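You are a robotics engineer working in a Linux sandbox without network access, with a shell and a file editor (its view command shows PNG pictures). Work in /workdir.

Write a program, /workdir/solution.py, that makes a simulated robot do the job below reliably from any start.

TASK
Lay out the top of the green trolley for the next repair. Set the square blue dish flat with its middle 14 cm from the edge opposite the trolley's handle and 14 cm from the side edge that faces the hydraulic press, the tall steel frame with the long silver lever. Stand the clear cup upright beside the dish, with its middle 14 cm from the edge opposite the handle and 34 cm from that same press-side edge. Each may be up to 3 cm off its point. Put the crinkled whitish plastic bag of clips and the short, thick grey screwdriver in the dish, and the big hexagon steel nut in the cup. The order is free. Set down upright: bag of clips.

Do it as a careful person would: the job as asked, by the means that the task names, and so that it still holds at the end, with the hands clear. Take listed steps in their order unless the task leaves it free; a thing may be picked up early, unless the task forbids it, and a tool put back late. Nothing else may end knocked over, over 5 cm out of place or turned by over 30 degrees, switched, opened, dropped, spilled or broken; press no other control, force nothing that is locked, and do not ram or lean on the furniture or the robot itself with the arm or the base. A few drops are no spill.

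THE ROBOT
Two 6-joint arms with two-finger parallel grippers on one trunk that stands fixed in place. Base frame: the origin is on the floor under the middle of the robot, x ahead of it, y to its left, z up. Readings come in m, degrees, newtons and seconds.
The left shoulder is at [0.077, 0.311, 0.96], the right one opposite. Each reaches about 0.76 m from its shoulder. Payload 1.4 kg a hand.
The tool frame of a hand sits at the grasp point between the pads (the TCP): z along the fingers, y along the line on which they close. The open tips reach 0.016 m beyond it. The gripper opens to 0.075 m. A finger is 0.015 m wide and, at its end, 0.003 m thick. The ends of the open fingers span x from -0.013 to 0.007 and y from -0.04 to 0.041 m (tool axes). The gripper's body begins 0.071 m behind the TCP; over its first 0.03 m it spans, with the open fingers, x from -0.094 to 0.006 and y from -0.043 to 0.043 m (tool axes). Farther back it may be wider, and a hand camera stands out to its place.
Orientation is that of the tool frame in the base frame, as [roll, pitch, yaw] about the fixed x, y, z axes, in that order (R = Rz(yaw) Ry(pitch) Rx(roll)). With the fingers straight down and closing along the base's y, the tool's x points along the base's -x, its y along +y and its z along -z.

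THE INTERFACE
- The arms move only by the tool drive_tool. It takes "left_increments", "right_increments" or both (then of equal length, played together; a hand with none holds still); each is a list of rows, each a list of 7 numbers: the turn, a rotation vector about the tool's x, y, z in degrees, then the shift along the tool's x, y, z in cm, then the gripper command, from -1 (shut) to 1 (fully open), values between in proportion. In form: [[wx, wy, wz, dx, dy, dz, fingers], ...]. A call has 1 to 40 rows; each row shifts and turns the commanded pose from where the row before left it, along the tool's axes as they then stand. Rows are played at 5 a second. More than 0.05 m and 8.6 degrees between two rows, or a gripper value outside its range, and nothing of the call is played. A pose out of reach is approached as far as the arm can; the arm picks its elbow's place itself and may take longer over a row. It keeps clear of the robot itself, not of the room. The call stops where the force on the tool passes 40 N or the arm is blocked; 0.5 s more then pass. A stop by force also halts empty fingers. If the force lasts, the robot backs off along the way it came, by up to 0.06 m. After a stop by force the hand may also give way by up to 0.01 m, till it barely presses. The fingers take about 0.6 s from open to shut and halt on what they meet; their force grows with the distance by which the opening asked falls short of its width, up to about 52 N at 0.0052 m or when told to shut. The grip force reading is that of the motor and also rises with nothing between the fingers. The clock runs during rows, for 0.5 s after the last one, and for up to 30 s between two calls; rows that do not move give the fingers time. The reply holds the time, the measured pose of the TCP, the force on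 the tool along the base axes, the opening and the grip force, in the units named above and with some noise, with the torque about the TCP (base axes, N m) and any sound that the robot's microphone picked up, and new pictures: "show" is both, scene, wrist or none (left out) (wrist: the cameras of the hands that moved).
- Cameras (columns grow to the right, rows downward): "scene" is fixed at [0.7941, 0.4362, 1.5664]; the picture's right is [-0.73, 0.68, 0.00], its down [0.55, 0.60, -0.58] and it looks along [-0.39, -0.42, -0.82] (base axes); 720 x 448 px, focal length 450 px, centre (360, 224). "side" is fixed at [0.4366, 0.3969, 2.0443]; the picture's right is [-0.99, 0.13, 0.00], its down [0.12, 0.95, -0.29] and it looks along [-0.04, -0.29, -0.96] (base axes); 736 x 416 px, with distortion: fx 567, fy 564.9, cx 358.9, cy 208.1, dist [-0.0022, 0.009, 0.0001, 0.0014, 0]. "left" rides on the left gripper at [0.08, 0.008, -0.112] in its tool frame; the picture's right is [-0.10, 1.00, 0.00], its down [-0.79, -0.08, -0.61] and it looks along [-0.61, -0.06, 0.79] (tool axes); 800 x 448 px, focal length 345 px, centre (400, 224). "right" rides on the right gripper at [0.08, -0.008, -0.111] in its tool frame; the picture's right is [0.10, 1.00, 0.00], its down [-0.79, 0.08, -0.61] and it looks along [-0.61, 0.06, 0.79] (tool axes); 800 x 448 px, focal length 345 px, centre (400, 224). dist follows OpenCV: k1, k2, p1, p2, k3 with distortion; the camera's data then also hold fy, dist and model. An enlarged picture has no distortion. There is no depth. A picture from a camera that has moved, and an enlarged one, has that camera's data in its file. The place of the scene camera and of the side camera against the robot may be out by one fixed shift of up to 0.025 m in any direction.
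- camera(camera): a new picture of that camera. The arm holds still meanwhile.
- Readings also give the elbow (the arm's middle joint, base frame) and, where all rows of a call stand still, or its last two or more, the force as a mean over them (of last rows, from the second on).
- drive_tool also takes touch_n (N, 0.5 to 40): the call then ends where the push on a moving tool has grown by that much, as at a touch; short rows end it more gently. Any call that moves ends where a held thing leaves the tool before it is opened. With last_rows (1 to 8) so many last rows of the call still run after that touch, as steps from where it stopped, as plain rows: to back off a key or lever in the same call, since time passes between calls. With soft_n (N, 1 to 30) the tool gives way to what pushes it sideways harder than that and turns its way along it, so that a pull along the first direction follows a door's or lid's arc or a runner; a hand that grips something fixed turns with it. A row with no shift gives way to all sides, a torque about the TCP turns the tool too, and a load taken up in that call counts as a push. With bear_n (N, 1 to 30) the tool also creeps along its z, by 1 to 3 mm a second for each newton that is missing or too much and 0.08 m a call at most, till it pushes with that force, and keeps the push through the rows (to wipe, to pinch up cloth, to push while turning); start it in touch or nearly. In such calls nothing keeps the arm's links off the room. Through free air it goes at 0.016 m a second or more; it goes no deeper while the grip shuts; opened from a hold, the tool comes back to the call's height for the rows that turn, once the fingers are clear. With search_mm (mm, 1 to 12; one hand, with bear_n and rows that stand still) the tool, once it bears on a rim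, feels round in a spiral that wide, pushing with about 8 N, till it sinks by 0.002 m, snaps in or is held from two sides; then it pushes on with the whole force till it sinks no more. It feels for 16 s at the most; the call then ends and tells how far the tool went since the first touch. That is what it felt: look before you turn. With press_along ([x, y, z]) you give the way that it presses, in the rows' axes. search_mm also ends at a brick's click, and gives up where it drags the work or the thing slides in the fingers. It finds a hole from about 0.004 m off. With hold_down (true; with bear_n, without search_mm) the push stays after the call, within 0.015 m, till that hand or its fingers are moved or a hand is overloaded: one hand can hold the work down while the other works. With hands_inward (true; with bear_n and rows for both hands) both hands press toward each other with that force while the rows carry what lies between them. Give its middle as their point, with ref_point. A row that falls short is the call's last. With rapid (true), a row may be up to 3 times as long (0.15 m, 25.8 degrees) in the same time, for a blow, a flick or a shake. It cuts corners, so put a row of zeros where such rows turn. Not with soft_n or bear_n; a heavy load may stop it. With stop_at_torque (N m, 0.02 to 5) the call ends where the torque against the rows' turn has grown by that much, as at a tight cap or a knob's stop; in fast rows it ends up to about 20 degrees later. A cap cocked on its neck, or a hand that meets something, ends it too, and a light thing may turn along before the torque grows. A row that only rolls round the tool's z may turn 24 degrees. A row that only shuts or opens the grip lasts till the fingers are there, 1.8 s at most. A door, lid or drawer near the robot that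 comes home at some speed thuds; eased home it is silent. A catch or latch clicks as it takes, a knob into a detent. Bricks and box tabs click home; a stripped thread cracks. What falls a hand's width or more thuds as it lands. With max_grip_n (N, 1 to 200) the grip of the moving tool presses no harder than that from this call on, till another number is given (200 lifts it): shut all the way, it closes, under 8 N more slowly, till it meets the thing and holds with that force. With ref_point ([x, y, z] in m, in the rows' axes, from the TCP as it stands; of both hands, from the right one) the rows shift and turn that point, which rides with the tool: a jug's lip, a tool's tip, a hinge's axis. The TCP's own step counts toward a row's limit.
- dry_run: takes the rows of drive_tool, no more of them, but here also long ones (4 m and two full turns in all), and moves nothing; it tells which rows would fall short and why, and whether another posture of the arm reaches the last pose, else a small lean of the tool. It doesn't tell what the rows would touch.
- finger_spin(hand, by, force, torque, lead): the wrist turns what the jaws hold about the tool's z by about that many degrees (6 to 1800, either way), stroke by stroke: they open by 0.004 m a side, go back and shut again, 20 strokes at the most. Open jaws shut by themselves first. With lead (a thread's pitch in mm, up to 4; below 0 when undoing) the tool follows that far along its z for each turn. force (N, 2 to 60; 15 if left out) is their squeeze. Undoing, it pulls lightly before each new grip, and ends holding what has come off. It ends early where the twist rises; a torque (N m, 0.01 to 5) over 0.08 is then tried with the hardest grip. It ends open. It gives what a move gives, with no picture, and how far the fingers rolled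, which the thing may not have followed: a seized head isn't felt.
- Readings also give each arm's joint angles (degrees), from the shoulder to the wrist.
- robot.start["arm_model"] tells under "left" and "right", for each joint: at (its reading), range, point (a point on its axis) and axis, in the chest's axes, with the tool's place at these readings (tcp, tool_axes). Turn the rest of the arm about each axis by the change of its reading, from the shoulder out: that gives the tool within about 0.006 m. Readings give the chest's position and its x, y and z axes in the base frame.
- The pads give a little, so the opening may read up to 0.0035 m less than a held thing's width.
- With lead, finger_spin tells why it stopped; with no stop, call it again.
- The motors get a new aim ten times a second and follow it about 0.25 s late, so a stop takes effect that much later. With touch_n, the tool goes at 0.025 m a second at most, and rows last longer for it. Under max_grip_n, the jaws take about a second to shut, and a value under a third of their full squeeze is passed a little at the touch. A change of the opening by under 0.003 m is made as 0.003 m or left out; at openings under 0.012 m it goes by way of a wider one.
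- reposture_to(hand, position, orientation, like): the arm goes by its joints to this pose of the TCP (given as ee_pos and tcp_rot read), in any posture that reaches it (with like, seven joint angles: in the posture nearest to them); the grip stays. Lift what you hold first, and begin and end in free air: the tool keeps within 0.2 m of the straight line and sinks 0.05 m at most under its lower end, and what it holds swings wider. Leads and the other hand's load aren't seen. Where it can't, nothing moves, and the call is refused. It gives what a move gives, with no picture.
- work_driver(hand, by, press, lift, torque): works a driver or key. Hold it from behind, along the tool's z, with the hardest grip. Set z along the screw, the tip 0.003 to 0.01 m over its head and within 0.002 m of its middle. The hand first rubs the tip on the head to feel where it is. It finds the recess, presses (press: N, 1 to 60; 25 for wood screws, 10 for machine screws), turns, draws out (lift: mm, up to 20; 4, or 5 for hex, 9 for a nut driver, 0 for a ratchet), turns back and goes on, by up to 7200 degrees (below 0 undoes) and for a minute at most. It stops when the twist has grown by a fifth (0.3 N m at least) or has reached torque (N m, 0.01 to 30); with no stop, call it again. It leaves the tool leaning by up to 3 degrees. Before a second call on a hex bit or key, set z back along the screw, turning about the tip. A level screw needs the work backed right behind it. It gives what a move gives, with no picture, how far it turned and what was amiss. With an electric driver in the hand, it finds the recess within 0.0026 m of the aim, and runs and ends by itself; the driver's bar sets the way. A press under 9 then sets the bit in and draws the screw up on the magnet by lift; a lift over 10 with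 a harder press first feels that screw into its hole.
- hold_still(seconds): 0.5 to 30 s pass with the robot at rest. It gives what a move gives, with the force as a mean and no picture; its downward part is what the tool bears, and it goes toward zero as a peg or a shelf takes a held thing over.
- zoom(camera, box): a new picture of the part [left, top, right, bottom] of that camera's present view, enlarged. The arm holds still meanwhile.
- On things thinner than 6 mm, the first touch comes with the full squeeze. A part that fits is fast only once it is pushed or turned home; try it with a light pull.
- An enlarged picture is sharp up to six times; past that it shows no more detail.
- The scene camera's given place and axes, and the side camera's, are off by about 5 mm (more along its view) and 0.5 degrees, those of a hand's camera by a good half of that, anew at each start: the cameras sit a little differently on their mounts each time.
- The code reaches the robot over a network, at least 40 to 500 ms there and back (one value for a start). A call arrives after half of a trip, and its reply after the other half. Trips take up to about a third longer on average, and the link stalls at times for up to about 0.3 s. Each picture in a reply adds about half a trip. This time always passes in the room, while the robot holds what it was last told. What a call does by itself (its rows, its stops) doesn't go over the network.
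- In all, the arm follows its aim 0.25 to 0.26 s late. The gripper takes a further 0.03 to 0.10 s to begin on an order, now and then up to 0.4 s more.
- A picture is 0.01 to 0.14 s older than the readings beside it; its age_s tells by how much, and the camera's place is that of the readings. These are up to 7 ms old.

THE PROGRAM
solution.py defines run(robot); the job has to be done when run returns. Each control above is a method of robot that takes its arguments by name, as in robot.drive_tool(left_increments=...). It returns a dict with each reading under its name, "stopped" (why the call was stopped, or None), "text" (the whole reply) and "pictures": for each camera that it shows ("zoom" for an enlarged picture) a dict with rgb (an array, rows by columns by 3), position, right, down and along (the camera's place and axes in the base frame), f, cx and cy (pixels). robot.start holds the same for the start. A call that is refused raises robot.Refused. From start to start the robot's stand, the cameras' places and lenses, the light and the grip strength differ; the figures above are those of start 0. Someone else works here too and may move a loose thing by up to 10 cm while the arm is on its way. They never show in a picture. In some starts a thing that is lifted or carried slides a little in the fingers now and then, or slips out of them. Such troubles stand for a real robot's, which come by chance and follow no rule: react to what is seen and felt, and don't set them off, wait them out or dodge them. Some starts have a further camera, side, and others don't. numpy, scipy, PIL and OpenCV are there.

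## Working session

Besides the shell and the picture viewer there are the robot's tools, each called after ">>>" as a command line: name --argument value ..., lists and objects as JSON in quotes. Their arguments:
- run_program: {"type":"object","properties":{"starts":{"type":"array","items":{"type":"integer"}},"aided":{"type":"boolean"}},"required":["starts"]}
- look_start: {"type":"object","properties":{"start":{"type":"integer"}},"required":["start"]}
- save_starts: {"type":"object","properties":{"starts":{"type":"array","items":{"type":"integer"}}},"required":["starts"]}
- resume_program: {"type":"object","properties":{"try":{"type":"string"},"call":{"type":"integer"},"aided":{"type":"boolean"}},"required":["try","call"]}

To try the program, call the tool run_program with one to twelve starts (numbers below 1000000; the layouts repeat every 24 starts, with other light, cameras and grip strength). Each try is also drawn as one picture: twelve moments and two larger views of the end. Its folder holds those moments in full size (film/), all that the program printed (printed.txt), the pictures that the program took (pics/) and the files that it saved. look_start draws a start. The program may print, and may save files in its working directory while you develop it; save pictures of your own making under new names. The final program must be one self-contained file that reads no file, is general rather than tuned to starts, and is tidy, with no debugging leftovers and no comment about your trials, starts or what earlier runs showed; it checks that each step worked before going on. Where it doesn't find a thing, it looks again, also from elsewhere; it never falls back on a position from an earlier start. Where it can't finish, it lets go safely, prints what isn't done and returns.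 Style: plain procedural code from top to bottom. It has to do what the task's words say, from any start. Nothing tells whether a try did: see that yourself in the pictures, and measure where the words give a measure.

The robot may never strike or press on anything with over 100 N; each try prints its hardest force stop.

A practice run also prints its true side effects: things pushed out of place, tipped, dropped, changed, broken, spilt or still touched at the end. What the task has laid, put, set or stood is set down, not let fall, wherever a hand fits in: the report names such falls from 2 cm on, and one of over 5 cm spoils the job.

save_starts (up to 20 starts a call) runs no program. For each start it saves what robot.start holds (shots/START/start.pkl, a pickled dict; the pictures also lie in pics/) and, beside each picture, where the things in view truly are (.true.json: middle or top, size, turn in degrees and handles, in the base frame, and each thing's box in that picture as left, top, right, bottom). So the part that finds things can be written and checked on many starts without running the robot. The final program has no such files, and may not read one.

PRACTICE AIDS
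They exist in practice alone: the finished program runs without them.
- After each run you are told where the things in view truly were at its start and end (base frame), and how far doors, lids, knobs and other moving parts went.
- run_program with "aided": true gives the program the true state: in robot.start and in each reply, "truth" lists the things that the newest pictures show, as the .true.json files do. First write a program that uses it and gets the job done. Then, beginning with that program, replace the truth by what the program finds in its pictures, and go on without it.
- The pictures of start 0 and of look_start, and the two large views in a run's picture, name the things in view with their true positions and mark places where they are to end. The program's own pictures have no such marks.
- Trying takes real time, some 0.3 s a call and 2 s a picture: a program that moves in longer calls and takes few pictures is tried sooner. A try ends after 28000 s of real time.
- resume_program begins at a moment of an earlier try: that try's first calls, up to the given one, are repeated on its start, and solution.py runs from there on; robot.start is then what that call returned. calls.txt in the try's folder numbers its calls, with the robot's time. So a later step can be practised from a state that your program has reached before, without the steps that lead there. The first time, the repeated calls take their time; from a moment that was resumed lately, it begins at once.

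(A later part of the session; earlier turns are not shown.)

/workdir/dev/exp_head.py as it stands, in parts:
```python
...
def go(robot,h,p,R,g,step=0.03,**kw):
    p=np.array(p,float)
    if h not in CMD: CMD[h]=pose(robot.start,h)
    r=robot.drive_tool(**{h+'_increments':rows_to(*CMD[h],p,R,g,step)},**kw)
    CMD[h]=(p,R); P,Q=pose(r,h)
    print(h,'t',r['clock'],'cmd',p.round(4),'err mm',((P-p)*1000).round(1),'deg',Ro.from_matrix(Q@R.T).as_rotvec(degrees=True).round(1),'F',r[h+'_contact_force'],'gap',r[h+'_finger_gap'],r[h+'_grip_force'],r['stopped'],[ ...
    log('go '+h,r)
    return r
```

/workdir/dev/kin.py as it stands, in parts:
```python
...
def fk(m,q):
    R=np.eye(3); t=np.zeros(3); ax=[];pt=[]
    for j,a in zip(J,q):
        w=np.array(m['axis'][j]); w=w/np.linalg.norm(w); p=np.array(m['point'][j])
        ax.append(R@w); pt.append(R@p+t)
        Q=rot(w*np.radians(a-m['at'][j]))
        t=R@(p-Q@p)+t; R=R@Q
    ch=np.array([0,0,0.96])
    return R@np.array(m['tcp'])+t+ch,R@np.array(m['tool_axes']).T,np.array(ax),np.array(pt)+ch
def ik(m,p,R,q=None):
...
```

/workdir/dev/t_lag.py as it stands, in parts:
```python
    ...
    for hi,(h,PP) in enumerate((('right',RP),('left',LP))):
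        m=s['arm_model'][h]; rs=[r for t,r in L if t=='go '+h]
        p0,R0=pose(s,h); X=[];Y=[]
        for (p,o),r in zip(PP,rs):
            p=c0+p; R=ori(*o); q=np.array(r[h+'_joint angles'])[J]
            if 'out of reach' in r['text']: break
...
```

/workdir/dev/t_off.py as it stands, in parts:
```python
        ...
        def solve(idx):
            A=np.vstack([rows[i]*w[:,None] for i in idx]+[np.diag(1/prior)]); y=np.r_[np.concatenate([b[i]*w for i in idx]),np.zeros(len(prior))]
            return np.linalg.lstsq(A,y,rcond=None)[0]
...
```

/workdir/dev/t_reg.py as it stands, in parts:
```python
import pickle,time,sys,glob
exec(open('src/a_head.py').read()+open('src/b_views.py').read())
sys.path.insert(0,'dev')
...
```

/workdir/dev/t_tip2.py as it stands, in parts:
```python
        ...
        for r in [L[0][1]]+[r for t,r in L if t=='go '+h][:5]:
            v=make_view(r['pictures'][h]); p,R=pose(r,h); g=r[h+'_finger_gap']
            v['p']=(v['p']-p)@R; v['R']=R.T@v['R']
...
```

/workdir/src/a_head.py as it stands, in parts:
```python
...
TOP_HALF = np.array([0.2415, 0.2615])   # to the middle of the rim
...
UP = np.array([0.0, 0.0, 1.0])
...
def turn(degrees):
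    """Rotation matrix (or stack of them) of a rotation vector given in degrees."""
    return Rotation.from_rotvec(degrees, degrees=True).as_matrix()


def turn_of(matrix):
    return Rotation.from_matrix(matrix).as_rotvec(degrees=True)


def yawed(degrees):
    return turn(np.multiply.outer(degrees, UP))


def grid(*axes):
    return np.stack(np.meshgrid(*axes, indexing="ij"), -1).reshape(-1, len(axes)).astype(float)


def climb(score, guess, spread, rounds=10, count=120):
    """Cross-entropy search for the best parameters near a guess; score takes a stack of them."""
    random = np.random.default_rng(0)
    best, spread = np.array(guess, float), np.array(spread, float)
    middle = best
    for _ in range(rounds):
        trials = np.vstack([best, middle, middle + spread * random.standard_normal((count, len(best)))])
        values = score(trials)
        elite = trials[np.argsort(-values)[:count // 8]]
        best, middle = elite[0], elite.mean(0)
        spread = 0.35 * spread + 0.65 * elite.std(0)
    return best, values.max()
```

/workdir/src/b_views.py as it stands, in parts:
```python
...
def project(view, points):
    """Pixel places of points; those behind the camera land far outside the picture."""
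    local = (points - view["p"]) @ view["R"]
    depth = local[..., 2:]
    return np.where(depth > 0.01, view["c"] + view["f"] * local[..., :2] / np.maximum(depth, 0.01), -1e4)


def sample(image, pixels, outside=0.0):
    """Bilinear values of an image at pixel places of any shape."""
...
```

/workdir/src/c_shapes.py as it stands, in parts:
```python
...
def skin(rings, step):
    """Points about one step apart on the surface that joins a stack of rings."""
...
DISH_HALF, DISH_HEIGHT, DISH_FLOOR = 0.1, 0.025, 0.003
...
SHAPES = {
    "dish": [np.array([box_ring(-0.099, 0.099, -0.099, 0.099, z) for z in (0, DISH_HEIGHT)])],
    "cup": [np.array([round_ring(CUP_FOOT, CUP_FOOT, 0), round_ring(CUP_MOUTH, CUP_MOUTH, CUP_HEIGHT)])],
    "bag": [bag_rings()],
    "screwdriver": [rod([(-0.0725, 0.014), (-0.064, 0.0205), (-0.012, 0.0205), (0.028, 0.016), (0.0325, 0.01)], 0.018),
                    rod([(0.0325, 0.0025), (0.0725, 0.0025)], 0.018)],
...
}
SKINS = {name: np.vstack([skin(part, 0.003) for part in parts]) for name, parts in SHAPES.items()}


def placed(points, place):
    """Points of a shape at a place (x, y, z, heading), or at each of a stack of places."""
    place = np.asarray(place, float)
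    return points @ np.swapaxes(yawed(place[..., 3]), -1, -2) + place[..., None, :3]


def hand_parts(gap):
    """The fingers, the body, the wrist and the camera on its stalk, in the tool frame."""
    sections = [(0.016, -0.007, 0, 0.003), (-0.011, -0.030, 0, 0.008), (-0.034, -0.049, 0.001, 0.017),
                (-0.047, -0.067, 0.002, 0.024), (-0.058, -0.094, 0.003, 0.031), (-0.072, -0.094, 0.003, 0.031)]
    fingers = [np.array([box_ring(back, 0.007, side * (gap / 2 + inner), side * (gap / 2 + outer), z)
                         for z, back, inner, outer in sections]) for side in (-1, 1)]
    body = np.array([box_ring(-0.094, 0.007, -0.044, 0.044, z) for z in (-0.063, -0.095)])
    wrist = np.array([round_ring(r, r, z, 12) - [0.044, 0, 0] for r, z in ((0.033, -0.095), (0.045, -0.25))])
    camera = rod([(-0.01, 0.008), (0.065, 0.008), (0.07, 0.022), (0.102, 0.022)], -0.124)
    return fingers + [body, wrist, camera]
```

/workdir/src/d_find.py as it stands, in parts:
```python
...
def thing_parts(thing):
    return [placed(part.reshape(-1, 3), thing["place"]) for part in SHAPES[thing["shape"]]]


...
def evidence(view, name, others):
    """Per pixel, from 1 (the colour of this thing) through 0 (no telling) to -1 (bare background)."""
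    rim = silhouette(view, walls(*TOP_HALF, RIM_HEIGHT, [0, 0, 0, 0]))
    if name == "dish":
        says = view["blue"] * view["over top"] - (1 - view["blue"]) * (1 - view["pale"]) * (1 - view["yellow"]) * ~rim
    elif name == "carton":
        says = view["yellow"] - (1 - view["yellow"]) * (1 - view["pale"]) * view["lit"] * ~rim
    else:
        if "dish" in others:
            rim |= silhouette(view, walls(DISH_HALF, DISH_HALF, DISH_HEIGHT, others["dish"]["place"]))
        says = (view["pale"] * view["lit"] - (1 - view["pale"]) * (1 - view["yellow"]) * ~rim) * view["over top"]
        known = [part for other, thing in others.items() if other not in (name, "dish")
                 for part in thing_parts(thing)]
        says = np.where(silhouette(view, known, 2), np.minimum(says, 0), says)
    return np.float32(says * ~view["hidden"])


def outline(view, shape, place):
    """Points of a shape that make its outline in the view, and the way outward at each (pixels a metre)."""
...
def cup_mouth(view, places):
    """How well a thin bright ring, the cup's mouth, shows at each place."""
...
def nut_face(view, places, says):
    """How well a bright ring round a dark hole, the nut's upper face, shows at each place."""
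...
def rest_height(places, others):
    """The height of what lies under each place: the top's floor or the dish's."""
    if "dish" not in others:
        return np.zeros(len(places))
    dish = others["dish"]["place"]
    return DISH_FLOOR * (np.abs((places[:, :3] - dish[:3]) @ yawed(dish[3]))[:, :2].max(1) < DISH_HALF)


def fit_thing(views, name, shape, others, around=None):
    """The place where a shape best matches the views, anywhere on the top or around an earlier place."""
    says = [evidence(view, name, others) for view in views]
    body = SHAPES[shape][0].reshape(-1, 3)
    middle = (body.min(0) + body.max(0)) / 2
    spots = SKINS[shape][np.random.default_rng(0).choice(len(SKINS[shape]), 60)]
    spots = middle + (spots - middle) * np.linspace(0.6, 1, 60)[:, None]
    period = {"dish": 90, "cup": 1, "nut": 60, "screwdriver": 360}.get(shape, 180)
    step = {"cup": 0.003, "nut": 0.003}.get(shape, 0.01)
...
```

View /workdir/dev/t.png

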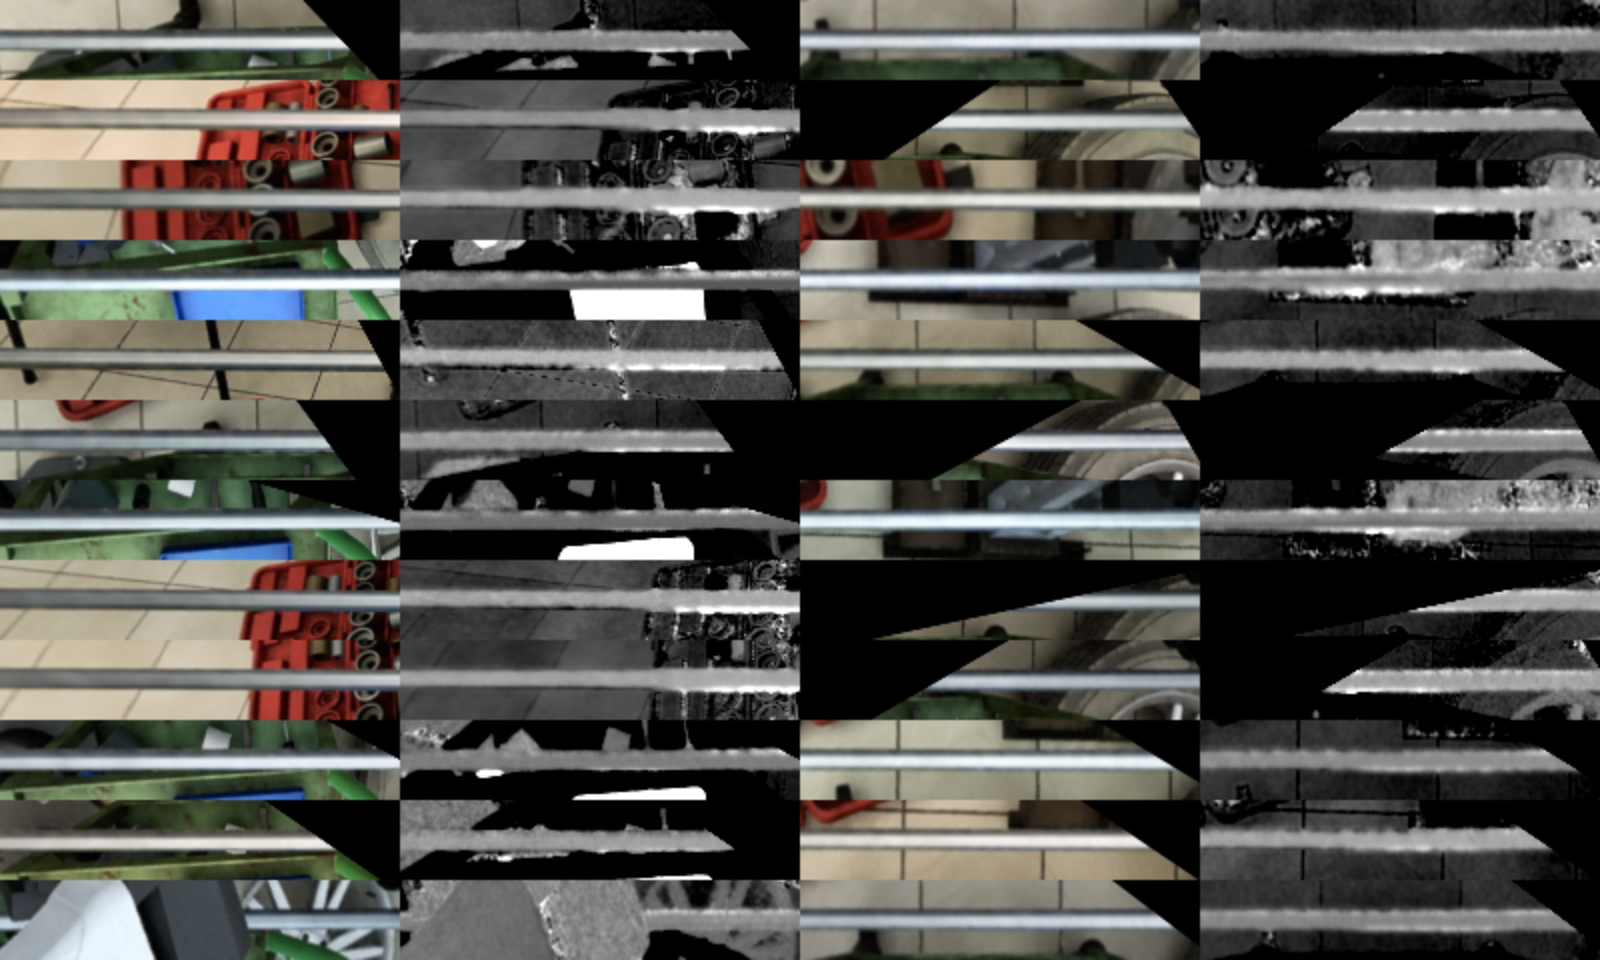

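```bash
cd /workdir && python3 - <<'E'
s=open('src/a_head.py').read()
s=s.replace('''    """Rotation matrix (or stack of them) of a rotation vector given in degrees."""
    return Rotation.from_rotvec(degrees, degrees=True).as_matrix()


def turn_of(matrix):
    return Rotation.from_matrix(matrix).as_rotvec(degrees=True)


def yawed(degrees):
    return turn(np.multiply.outer(degrees, UP))

''','''    """Rotation matrix (or stack of them) of a rotation vector given in degrees."""
    matrices = Rotation.from_rotvec(np.reshape(degrees, (-1, 3)), degrees=True).as_matrix()
    return matrices.reshape(np.shape(degrees) + (3,))


def turn_of(matrix):
    return Rotation.from_matrix(matrix.reshape(-1, 3, 3)).as_rotvec(degrees=True).reshape(matrix.shape[:-1])


def yawed(degrees):
    return turn(np.multiply.outer(degrees, UP))


def wrapped(degrees, period=360):
    return (degrees + period / 2) % period - period / 2


def frame(position, axes):
    """Pose matrix (or stack of them) with this origin and these axes."""
    pose = np.zeros(np.broadcast_shapes(np.shape(position)[:-1], axes.shape[:-2]) + (4, 4))
    pose[..., :3, :3], pose[..., :3, 3], pose[..., 3, 3] = axes, position, 1
    return pose


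def frame_at(place):
    """The pose of a place, which is x, y, z and a heading."""
    place = np.asarray(place, float)
    return frame(place[..., :3], yawed(place[..., 3]))


def posed(points, pose):
    return points @ np.swapaxes(pose[..., :3, :3], -1, -2) + pose[..., None, :3, 3]


def placed(points, place):
    return posed(points, frame_at(place))


def raised(pose, height):
    return frame(height * UP, np.eye(3)) @ pose


def pose_gap(pose, goal):
    """The shift (m) and the turn (degrees) that lead from a pose to a goal."""
    swing = turn_of(goal[..., :3, :3] @ np.swapaxes(pose[..., :3, :3], -1, -2))
    return np.concatenate([goal[..., :3, 3] - pose[..., :3, 3], swing], -1)

''')
open('src/a_head.py','w').write(s)

s=open('src/c_shapes.py').read()
a=s.index('def placed('); b=s.index('def hand_parts')
s=s[:a]+s[b:]
s=s.replace('''SKINS = {name: np.vstack([skin(part, 0.003) for part in parts]) for name, parts in SHAPES.items()}
''','''SKINS = {name: np.vstack([skin(part, 0.002) for part in parts]) for name, parts in SHAPES.items()}
SYMMETRY = {"dish": 90, "cup": 1e-6, "bag": 180, "screwdriver": 360, "nut": 60, "carton": 180}
''')
open('src/c_shapes.py','w').write(s)

s=open('src/d_find.py').read()
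s=s[:s.index('def fit_thing')]
s+='''def fit_thing(views, name, shape, others, earlier):
    """The place where a shape best matches the views, with the mark that each view gives it."""
    says = [evidence(view, name, others) for view in views]
    body = SHAPES[shape][0].reshape(-1, 3)
    middle = (body.min(0) + body.max(0)) / 2
    spots = SKINS[shape][np.random.default_rng(0).choice(len(SKINS[shape]), 60)]
    spots = middle + (spots - middle) * np.linspace(0.6, 1, 60)[:, None]
    step = 0.003 if shape in ("cup", "nut") else 0.01
    headings = [0] if shape in ("cup", "nut") else np.arange(0, SYMMETRY[shape], 15)
    cells = grid(*(np.arange(-half + 0.01, half, step) for half in TOP_HALF))
    if earlier is not None and earlier["seen"]:
        cells = cells[np.linalg.norm(cells - earlier["place"][:2], axis=1) < 0.14]

    def full(trials):
        return np.c_[trials[:, :2], rest_height(trials, others), trials[:, 2]]

    def rough(trials):
        places = full(trials)
        if shape == "nut":
            return sum(nut_face(view, places, image) for view, image in zip(views, says))
        points = placed(spots, places)
        return sum(sample(image, project(view, points)).mean(-1)
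                   + (2 * cup_mouth(view, places) if shape == "cup" else 0) for view, image in zip(views, says))

    def close(trials, outlines, reaches):
        places, marks = full(trials), np.zeros((len(views), len(trials)))
        for k, (view, image, (points, outward)) in enumerate(zip(views, says, outlines)):
            if shape == "nut":
                marks[k] = nut_face(view, places, image)
            elif len(points):
                pixels = project(view, placed(points, places))
                edge = np.mean([sample(image, pixels - r * outward) - sample(image, pixels + r * outward)
                                for r in reaches], (0, 2)) / 2
                marks[k] = 0.5 * edge + cup_mouth(view, places) if shape == "cup" else edge
        return marks

    trials = np.vstack([np.c_[cells, np.full(len(cells), heading)] for heading in headings])
    values = np.concatenate([rough(chunk) for chunk in np.array_split(trials, 1 + len(trials) // 5000)])
    starts = [trials[values.argmax()]]
    if shape == "screwdriver":
        starts.append(starts[0] + [*(yawed(starts[0][2])[:2, 0] * -0.04), 180])
    if earlier is not None:
        starts.append(earlier["place"][[0, 1, 3]])
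    weights = np.array([1 / np.sqrt(np.linalg.norm(view["p"] - [*starts[-1][:2], 0.04])) for view in views])
    fits = []
    for best in starts:
        for reaches, spread in (((0.002, 0.005, 0.01), step * 0.6), ((0.0015, 0.003), 0.002)):
            outlines = [outline(view, shape, full(best[None])[0]) for view in views]
            swing = {"nut": 20, "cup": 0}.get(shape, spread * 1200)
            best, value = climb(lambda t: weights @ close(t, outlines, reaches), best, [spread, spread, swing], 7, 80)
        fits.append((value, best, close(best[None], outlines, reaches)[:, 0]))
    _, best, marks = max(fits, key=lambda fit: fit[0])
    return {"shape": shape, "place": full(best[None])[0], "marks": marks}


def find_lever(views):
    """The two ends of the press's silver lever beside the top, and how clearly it shows."""
    def ends(trials):
        return np.stack([np.c_[np.full(len(trials), x), trials[:, k:k + 2]] for x, k in ((-0.2, 0), (0.3, 2))], 1)

    def band(trials):
        points = np.moveaxis(np.linspace(*np.moveaxis(ends(trials), 1, 0), 30), 0, 1)
        total = 0
        for view, image in zip(views, steel):
            across = np.cross(points - view["p"], points[:, -1:] - points[:, :1])
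            across /= np.linalg.norm(across, axis=-1, keepdims=True)
            left, on_left, on_right, right = (sample(image, project(view, points + k * across))
                                              for k in (-0.02, -0.005, 0.005, 0.02))
            total = total + ((on_left + on_right) / 2 - np.maximum(left, right)).mean(-1)
        return total

    steel = [np.float32((np.abs(view["paint"][1] - 0.385 - view["g_b"]) < 0.055)
                        & (np.abs(view["paint"][0] - 0.115 - view["g_r"]) < 0.07)
                        & (view["light"] > view["paint"][2] - 0.6)) for view in views]
    outs, heights = np.arange(0.28, 0.46, 0.012), np.arange(0.04, 0.3, 0.025)
    trials = np.vstack([grid(side * outs, heights, side * outs, heights) for side in (-1, 1)])
    trials = trials[np.abs(trials[:, 0] - trials[:, 2]) < 0.05]
    best, clarity = climb(band, trials[band(trials).argmax()], [0.006, 0.012, 0.006, 0.012])
    return ends(best[None])[0], clarity


def fit_fingers(view, gap):
    """How far the fingertips lie from where a hand camera (told in the tool frame) expects them, or None."""
    corners = np.array([[0.007, 0.0065, -0.0065], [0.007, 0.0028, 0.013], [0.007, 0, 0.013],
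                        [-0.0065, 0, 0.013], [-0.019, 0, -0.0015]]) + [0, gap / 2, 0]
    counts = (14, 5, 10, 8)
    edge = np.vstack([np.linspace(a, b, n) for a, b, n in zip(corners, corners[1:], counts)])
    points = np.vstack([edge * [1, side, 1] for side in (-1, 1)])
    along = np.vstack([side * np.diff(project(view, corners * [1, side, 1]), axis=0).repeat(counts, 0)
                       for side in (-1, 1)])
    outward = along[:, ::-1] * [-1, 1] / np.linalg.norm(along, axis=1, keepdims=True)
    shade = np.sqrt(view["rgb"][..., 1])

    def contrast(shifts, reach):
        pixels = project(view, points + shifts[:, None])
        steps = np.tanh((sample(shade, pixels + reach * outward) - sample(shade, pixels - reach * outward)) / 5)
        return steps.reshape(len(shifts), 2, -1).mean(2)

    trials = grid(*[np.arange(-0.009, 0.0091, 0.001)] * 3)
    shift, _ = climb(lambda t: contrast(t, 1.2).mean(1), trials[contrast(trials, 2.5).mean(1).argmax()], [0.001] * 3)
    return shift if contrast(shift[None], 1.2).min() > 0.55 and np.abs(shift).max() < 0.012 else None


'''
s=s.replace('''    if "dish" not in others:
        return np.zeros(len(places))
    dish = others["dish"]["place"]
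    return DISH_FLOOR * (np.abs((places[:, :3] - dish[:3]) @ yawed(dish[3]))[:, :2].max(1) < DISH_HALF)
''','''    if "dish" not in others:
        return np.zeros(len(places))
    dish = others["dish"]["place"]
    return DISH_FLOOR * (np.abs((places[:, :2] - dish[:2]) @ yawed(dish[3])[:2, :2]).max(1) < DISH_HALF)
''')
s=s.replace('''for other, thing in others.items() if other not in (name, "dish")
                 for part in thing_parts(thing)]''','''for other, thing in others.items() if other != "dish" for part in thing_parts(thing)]''')
open('src/d_find.py','w').write(s)
E
cat > src/e_arms.py <<'E'
# ---------------------------------------------------------------- the arms

JOINTS = [0, 1, 3, 4, 5, 6]
FRICTION = np.array([0.2, 0.6, 0.45, 0.35, 0.35, 0.35])   # degrees by which each joint trails its aim
FINGERS_DOWN = np.diag([-1.0, 1.0, -1.0])
FULL_GAP = 0.075


def make_arm(start, side, base):
    """An arm with its chain of joints told in the trolley frame; base is the base frame's pose there."""
    model = start["arm_model"][side]
    chest = base @ frame(start["chest position"], np.transpose(start["chest axes"]))
    axes = np.array(model["axis"])[JOINTS] @ chest[:3, :3].T
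    chain = {"at": np.array(model["at"])[JOINTS], "range": np.array(model["range"])[JOINTS].T + [[1.5], [-1.5]],
             "axis": axes / np.linalg.norm(axes, axis=1, keepdims=True),
             "point": posed(np.array(model["point"])[JOINTS], chest),
             "tool": chest @ frame(model["tcp"], turn(turn_of(np.transpose(model["tool_axes"]))))}
    arm = {"side": side, "told": chain, "true": chain, "chest": chest[:3, :3], "fingers": 1.0,
           "sightings": [], "tip shifts": []}
    read(arm, start)
    arm["aim"] = arm["rest"] = arm["angles"]
    return arm


def read(arm, reply):
    arm["angles"] = np.array(reply[arm["side"] + "_joint angles"])[JOINTS]
    arm["gap"] = reply[arm["side"] + "_finger_gap"]


def forward(chain, angles):
    """The tool's pose, its change for a degree of each joint, and the joints' places."""
    link, axes, points = frame(np.zeros(angles.shape[:-1] + (3,)), np.eye(3)), [], []
    for k, (axis, point) in enumerate(zip(chain["axis"], chain["point"])):
        axes.append(link[..., :3, :3] @ axis)
        points.append(link[..., :3, :3] @ point + link[..., :3, 3])
        swing = turn(np.multiply.outer(angles[..., k] - chain["at"][k], axis))
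        link = link @ frame(point - swing @ point, swing)
    tool, axes, points = link @ chain["tool"], np.stack(axes, -2), np.stack(points, -2)
    rates = np.concatenate([np.radians(np.cross(axes, tool[..., None, :3, 3] - points)), axes], -1)
    return tool, np.swapaxes(rates, -1, -2), points


def inverse(chain, goal, angles, rounds=22):
    """The joint angles within range that come nearest to a pose (or each of a stack), and by what they miss it."""
    weights, (low, high) = np.repeat([1, 0.0018], 3), chain["range"]
    angles = np.broadcast_to(angles, goal.shape[:-2] + (6,))
    for _ in range(rounds):
        tool, rates, _ = forward(chain, angles)
        miss, rates = pose_gap(tool, goal) * weights, rates * weights[:, None]
        pull = (miss[..., None, :] @ rates)[..., 0, :]
        free = ~((angles <= low) & (pull < 0) | (angles >= high) & (pull > 0))
        rates = rates * free[..., None, :]
        step = np.linalg.solve(np.swapaxes(rates, -1, -2) @ rates + 2e-8 * np.eye(6), (pull * free)[..., None])[..., 0]
        angles = np.clip(angles + step / np.maximum(1, np.abs(step).max(-1, keepdims=True) / 20), low, high)
        if np.abs(step).max() < 0.01:
            break
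    return angles, np.linalg.norm(miss, axis=-1)


def reach_margin(arm, poses):
    """Degrees that the joints have left at each pose; below zero where it is out of reach."""
    chain = arm["true"]
    angles, miss = inverse(chain, poses, arm["rest"] * [1, 1, 1, 1, 1, 0])
    return np.where(miss < 0.001, np.minimum(angles - chain["range"][0], chain["range"][1] - angles).min(-1), -1)


def hand_pose(arm):
    return forward(arm["true"], arm["angles"])[0]


def attitude(arm, pose):
    """Heading, lean and roll of the hand against the chest."""
    return Rotation.from_matrix(arm["chest"].T @ pose[:3, :3] @ FINGERS_DOWN).as_euler("ZYX", degrees=True)


def between(arm, start, end, shares):
    """Poses on the straight way between two, turning the way round that the wrist allows."""
    shares = np.asarray(shares)[:, None]
    angles = (1 - shares) * attitude(arm, start) + shares * attitude(arm, end)
    axes = arm["chest"] @ Rotation.from_euler("ZYX", angles, degrees=True).as_matrix() @ FINGERS_DOWN
    return frame((1 - shares) * start[:3, 3] + shares * end[:3, 3], axes)


def calibrate(arms):
    """Corrects the arms' chains by the poses at which their cameras have truly been seen to be."""
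    doubt = np.r_[[0.015] * 3, np.tile(np.repeat([2.5, 0.003, 1.0], [6, 3, 3]), len(arms))]
    noise = np.repeat([0.0015, 0.3], 3)
    rows, sides = [np.diag(1 / doubt)], [np.zeros(len(doubt))]
    for k, arm in enumerate(arms):
        for angles, camera in arm["sightings"]:
            tool, rates, _ = forward(arm["told"], angles)
            row = np.zeros((6, len(doubt)))
            row[:3, :3] = np.eye(3)
            row[:, 3 + 12 * k:15 + 12 * k] = np.hstack([rates, np.kron(np.eye(2), tool[:3, :3])])
            rows.append(row / noise[:, None])
            sides.append(pose_gap(tool, camera @ np.linalg.inv(camera_mount(arm))) / noise)
    errors = np.linalg.lstsq(np.vstack(rows), np.concatenate(sides), rcond=None)[0]
    for k, arm in enumerate(arms):
        told, shift, own = arm["told"], errors[:3], errors[3 + 12 * k:15 + 12 * k]
        true = {**told, "at": told["at"] - own[:6], "point": told["point"] + shift,
                "tool": frame(shift, np.eye(3)) @ told["tool"] @ frame(own[6:9], turn(own[9:]))}
        for angles, camera in arm["sightings"][-1:]:
            true["tool"] = true["tool"] @ np.linalg.inv(camera_mount(arm).dot(np.linalg.inv(camera))
                                                        @ forward(true, angles)[0])
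        arm["true"] = true


def camera_mount(arm):
    """The pose of the hand's camera against its fingers."""
    shift = np.median(arm["tip shifts"], 0) if arm["tip shifts"] else np.zeros(3)
    return frame(-shift, np.eye(3)) @ arm["mount"]


def arm_parts(arm):
    """Convex point sets that cover the links and the hand."""
    tool, _, points = forward(arm["true"], arm["angles"])
    ball = grid(*[[-1, -0.3, 0.3, 1]] * 3)
    ball *= 0.06 / np.linalg.norm(ball, axis=1, keepdims=True)
    links = [np.vstack([a + ball, b + ball]) for a, b in zip(points[1:4], points[2:5])]
    return [posed(part.reshape(-1, 3), tool) for part in hand_parts(arm["gap"])] + links


def play(robot, arm, aims, **options):
    """Plays joint aims as rows of the tool; returns the last reply."""
    for first in range(0, len(aims), 40):
        poses = forward(arm["told"], np.vstack([arm["aim"], aims[first:first + 40]]))[0]
        steps = np.linalg.inv(poses[:-1]) @ poses[1:]
        rows = np.c_[turn_of(steps[:, :3, :3]), 100 * steps[:, :3, 3], np.full(len(steps), arm["fingers"])]
        reply = robot.drive_tool(**{arm["side"] + "_increments": rows.tolist()}, **options)
        read(arm, reply)
        arm["aim"] = aims[first:first + 40][-1]
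        if reply["stopped"] or np.abs(arm["aim"] - arm["angles"]).max() > 6:
            arm["aim"] = arm["angles"]
            break
    return reply


def drive(robot, arm, poses, stride=0.03):
    """Takes the hand through poses, aiming ahead by what each joint's friction holds back; False if stopped."""
    way = [hand_pose(arm)]
    for pose in poses:
        swing = np.abs(attitude(arm, pose) - attitude(arm, way[-1])).sum()
        count = int(max(np.linalg.norm(pose_gap(way[-1], pose)[:3]) / stride, swing / min(4.5, 250 * stride))) + 2
        shares = np.arange(1, count + 1) / count
        way += list(between(arm, way[-1], pose, shares * shares * (3 - 2 * shares)))
    angles, aims = arm["angles"], []
    lead = np.clip(arm["aim"] - angles, -FRICTION - 0.8, FRICTION + 0.8)
    for pose in way[1:]:
        step = np.clip(inverse(arm["true"], pose, angles)[0] - angles, -8, 8)
        angles = angles + step
        lead = np.clip(lead + 3 * step, np.minimum(lead, -FRICTION), np.maximum(lead, FRICTION))
        aims.append(angles + lead)
    return not play(robot, arm, np.array(aims))["stopped"]


def settle(robot, arm, pose, within=0.002):
    """Corrects the hand's pose till it is this near; False if it stays well off."""
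    for _ in range(4):
        miss = pose_gap(hand_pose(arm), pose)
        if np.linalg.norm(miss[:3]) < within and np.linalg.norm(miss[3:]) < 1.5:
            break
        if not drive(robot, arm, [pose], 0.008):
            return False
    return np.linalg.norm(pose_gap(hand_pose(arm), pose)[:3]) < within + 0.005


def set_fingers(robot, arm, gap, **options):
    arm["fingers"] = 2 * gap / FULL_GAP - 1
    return play(robot, arm, np.array([arm["aim"]] * 3), **options)


E
```

```text
(no output)
```

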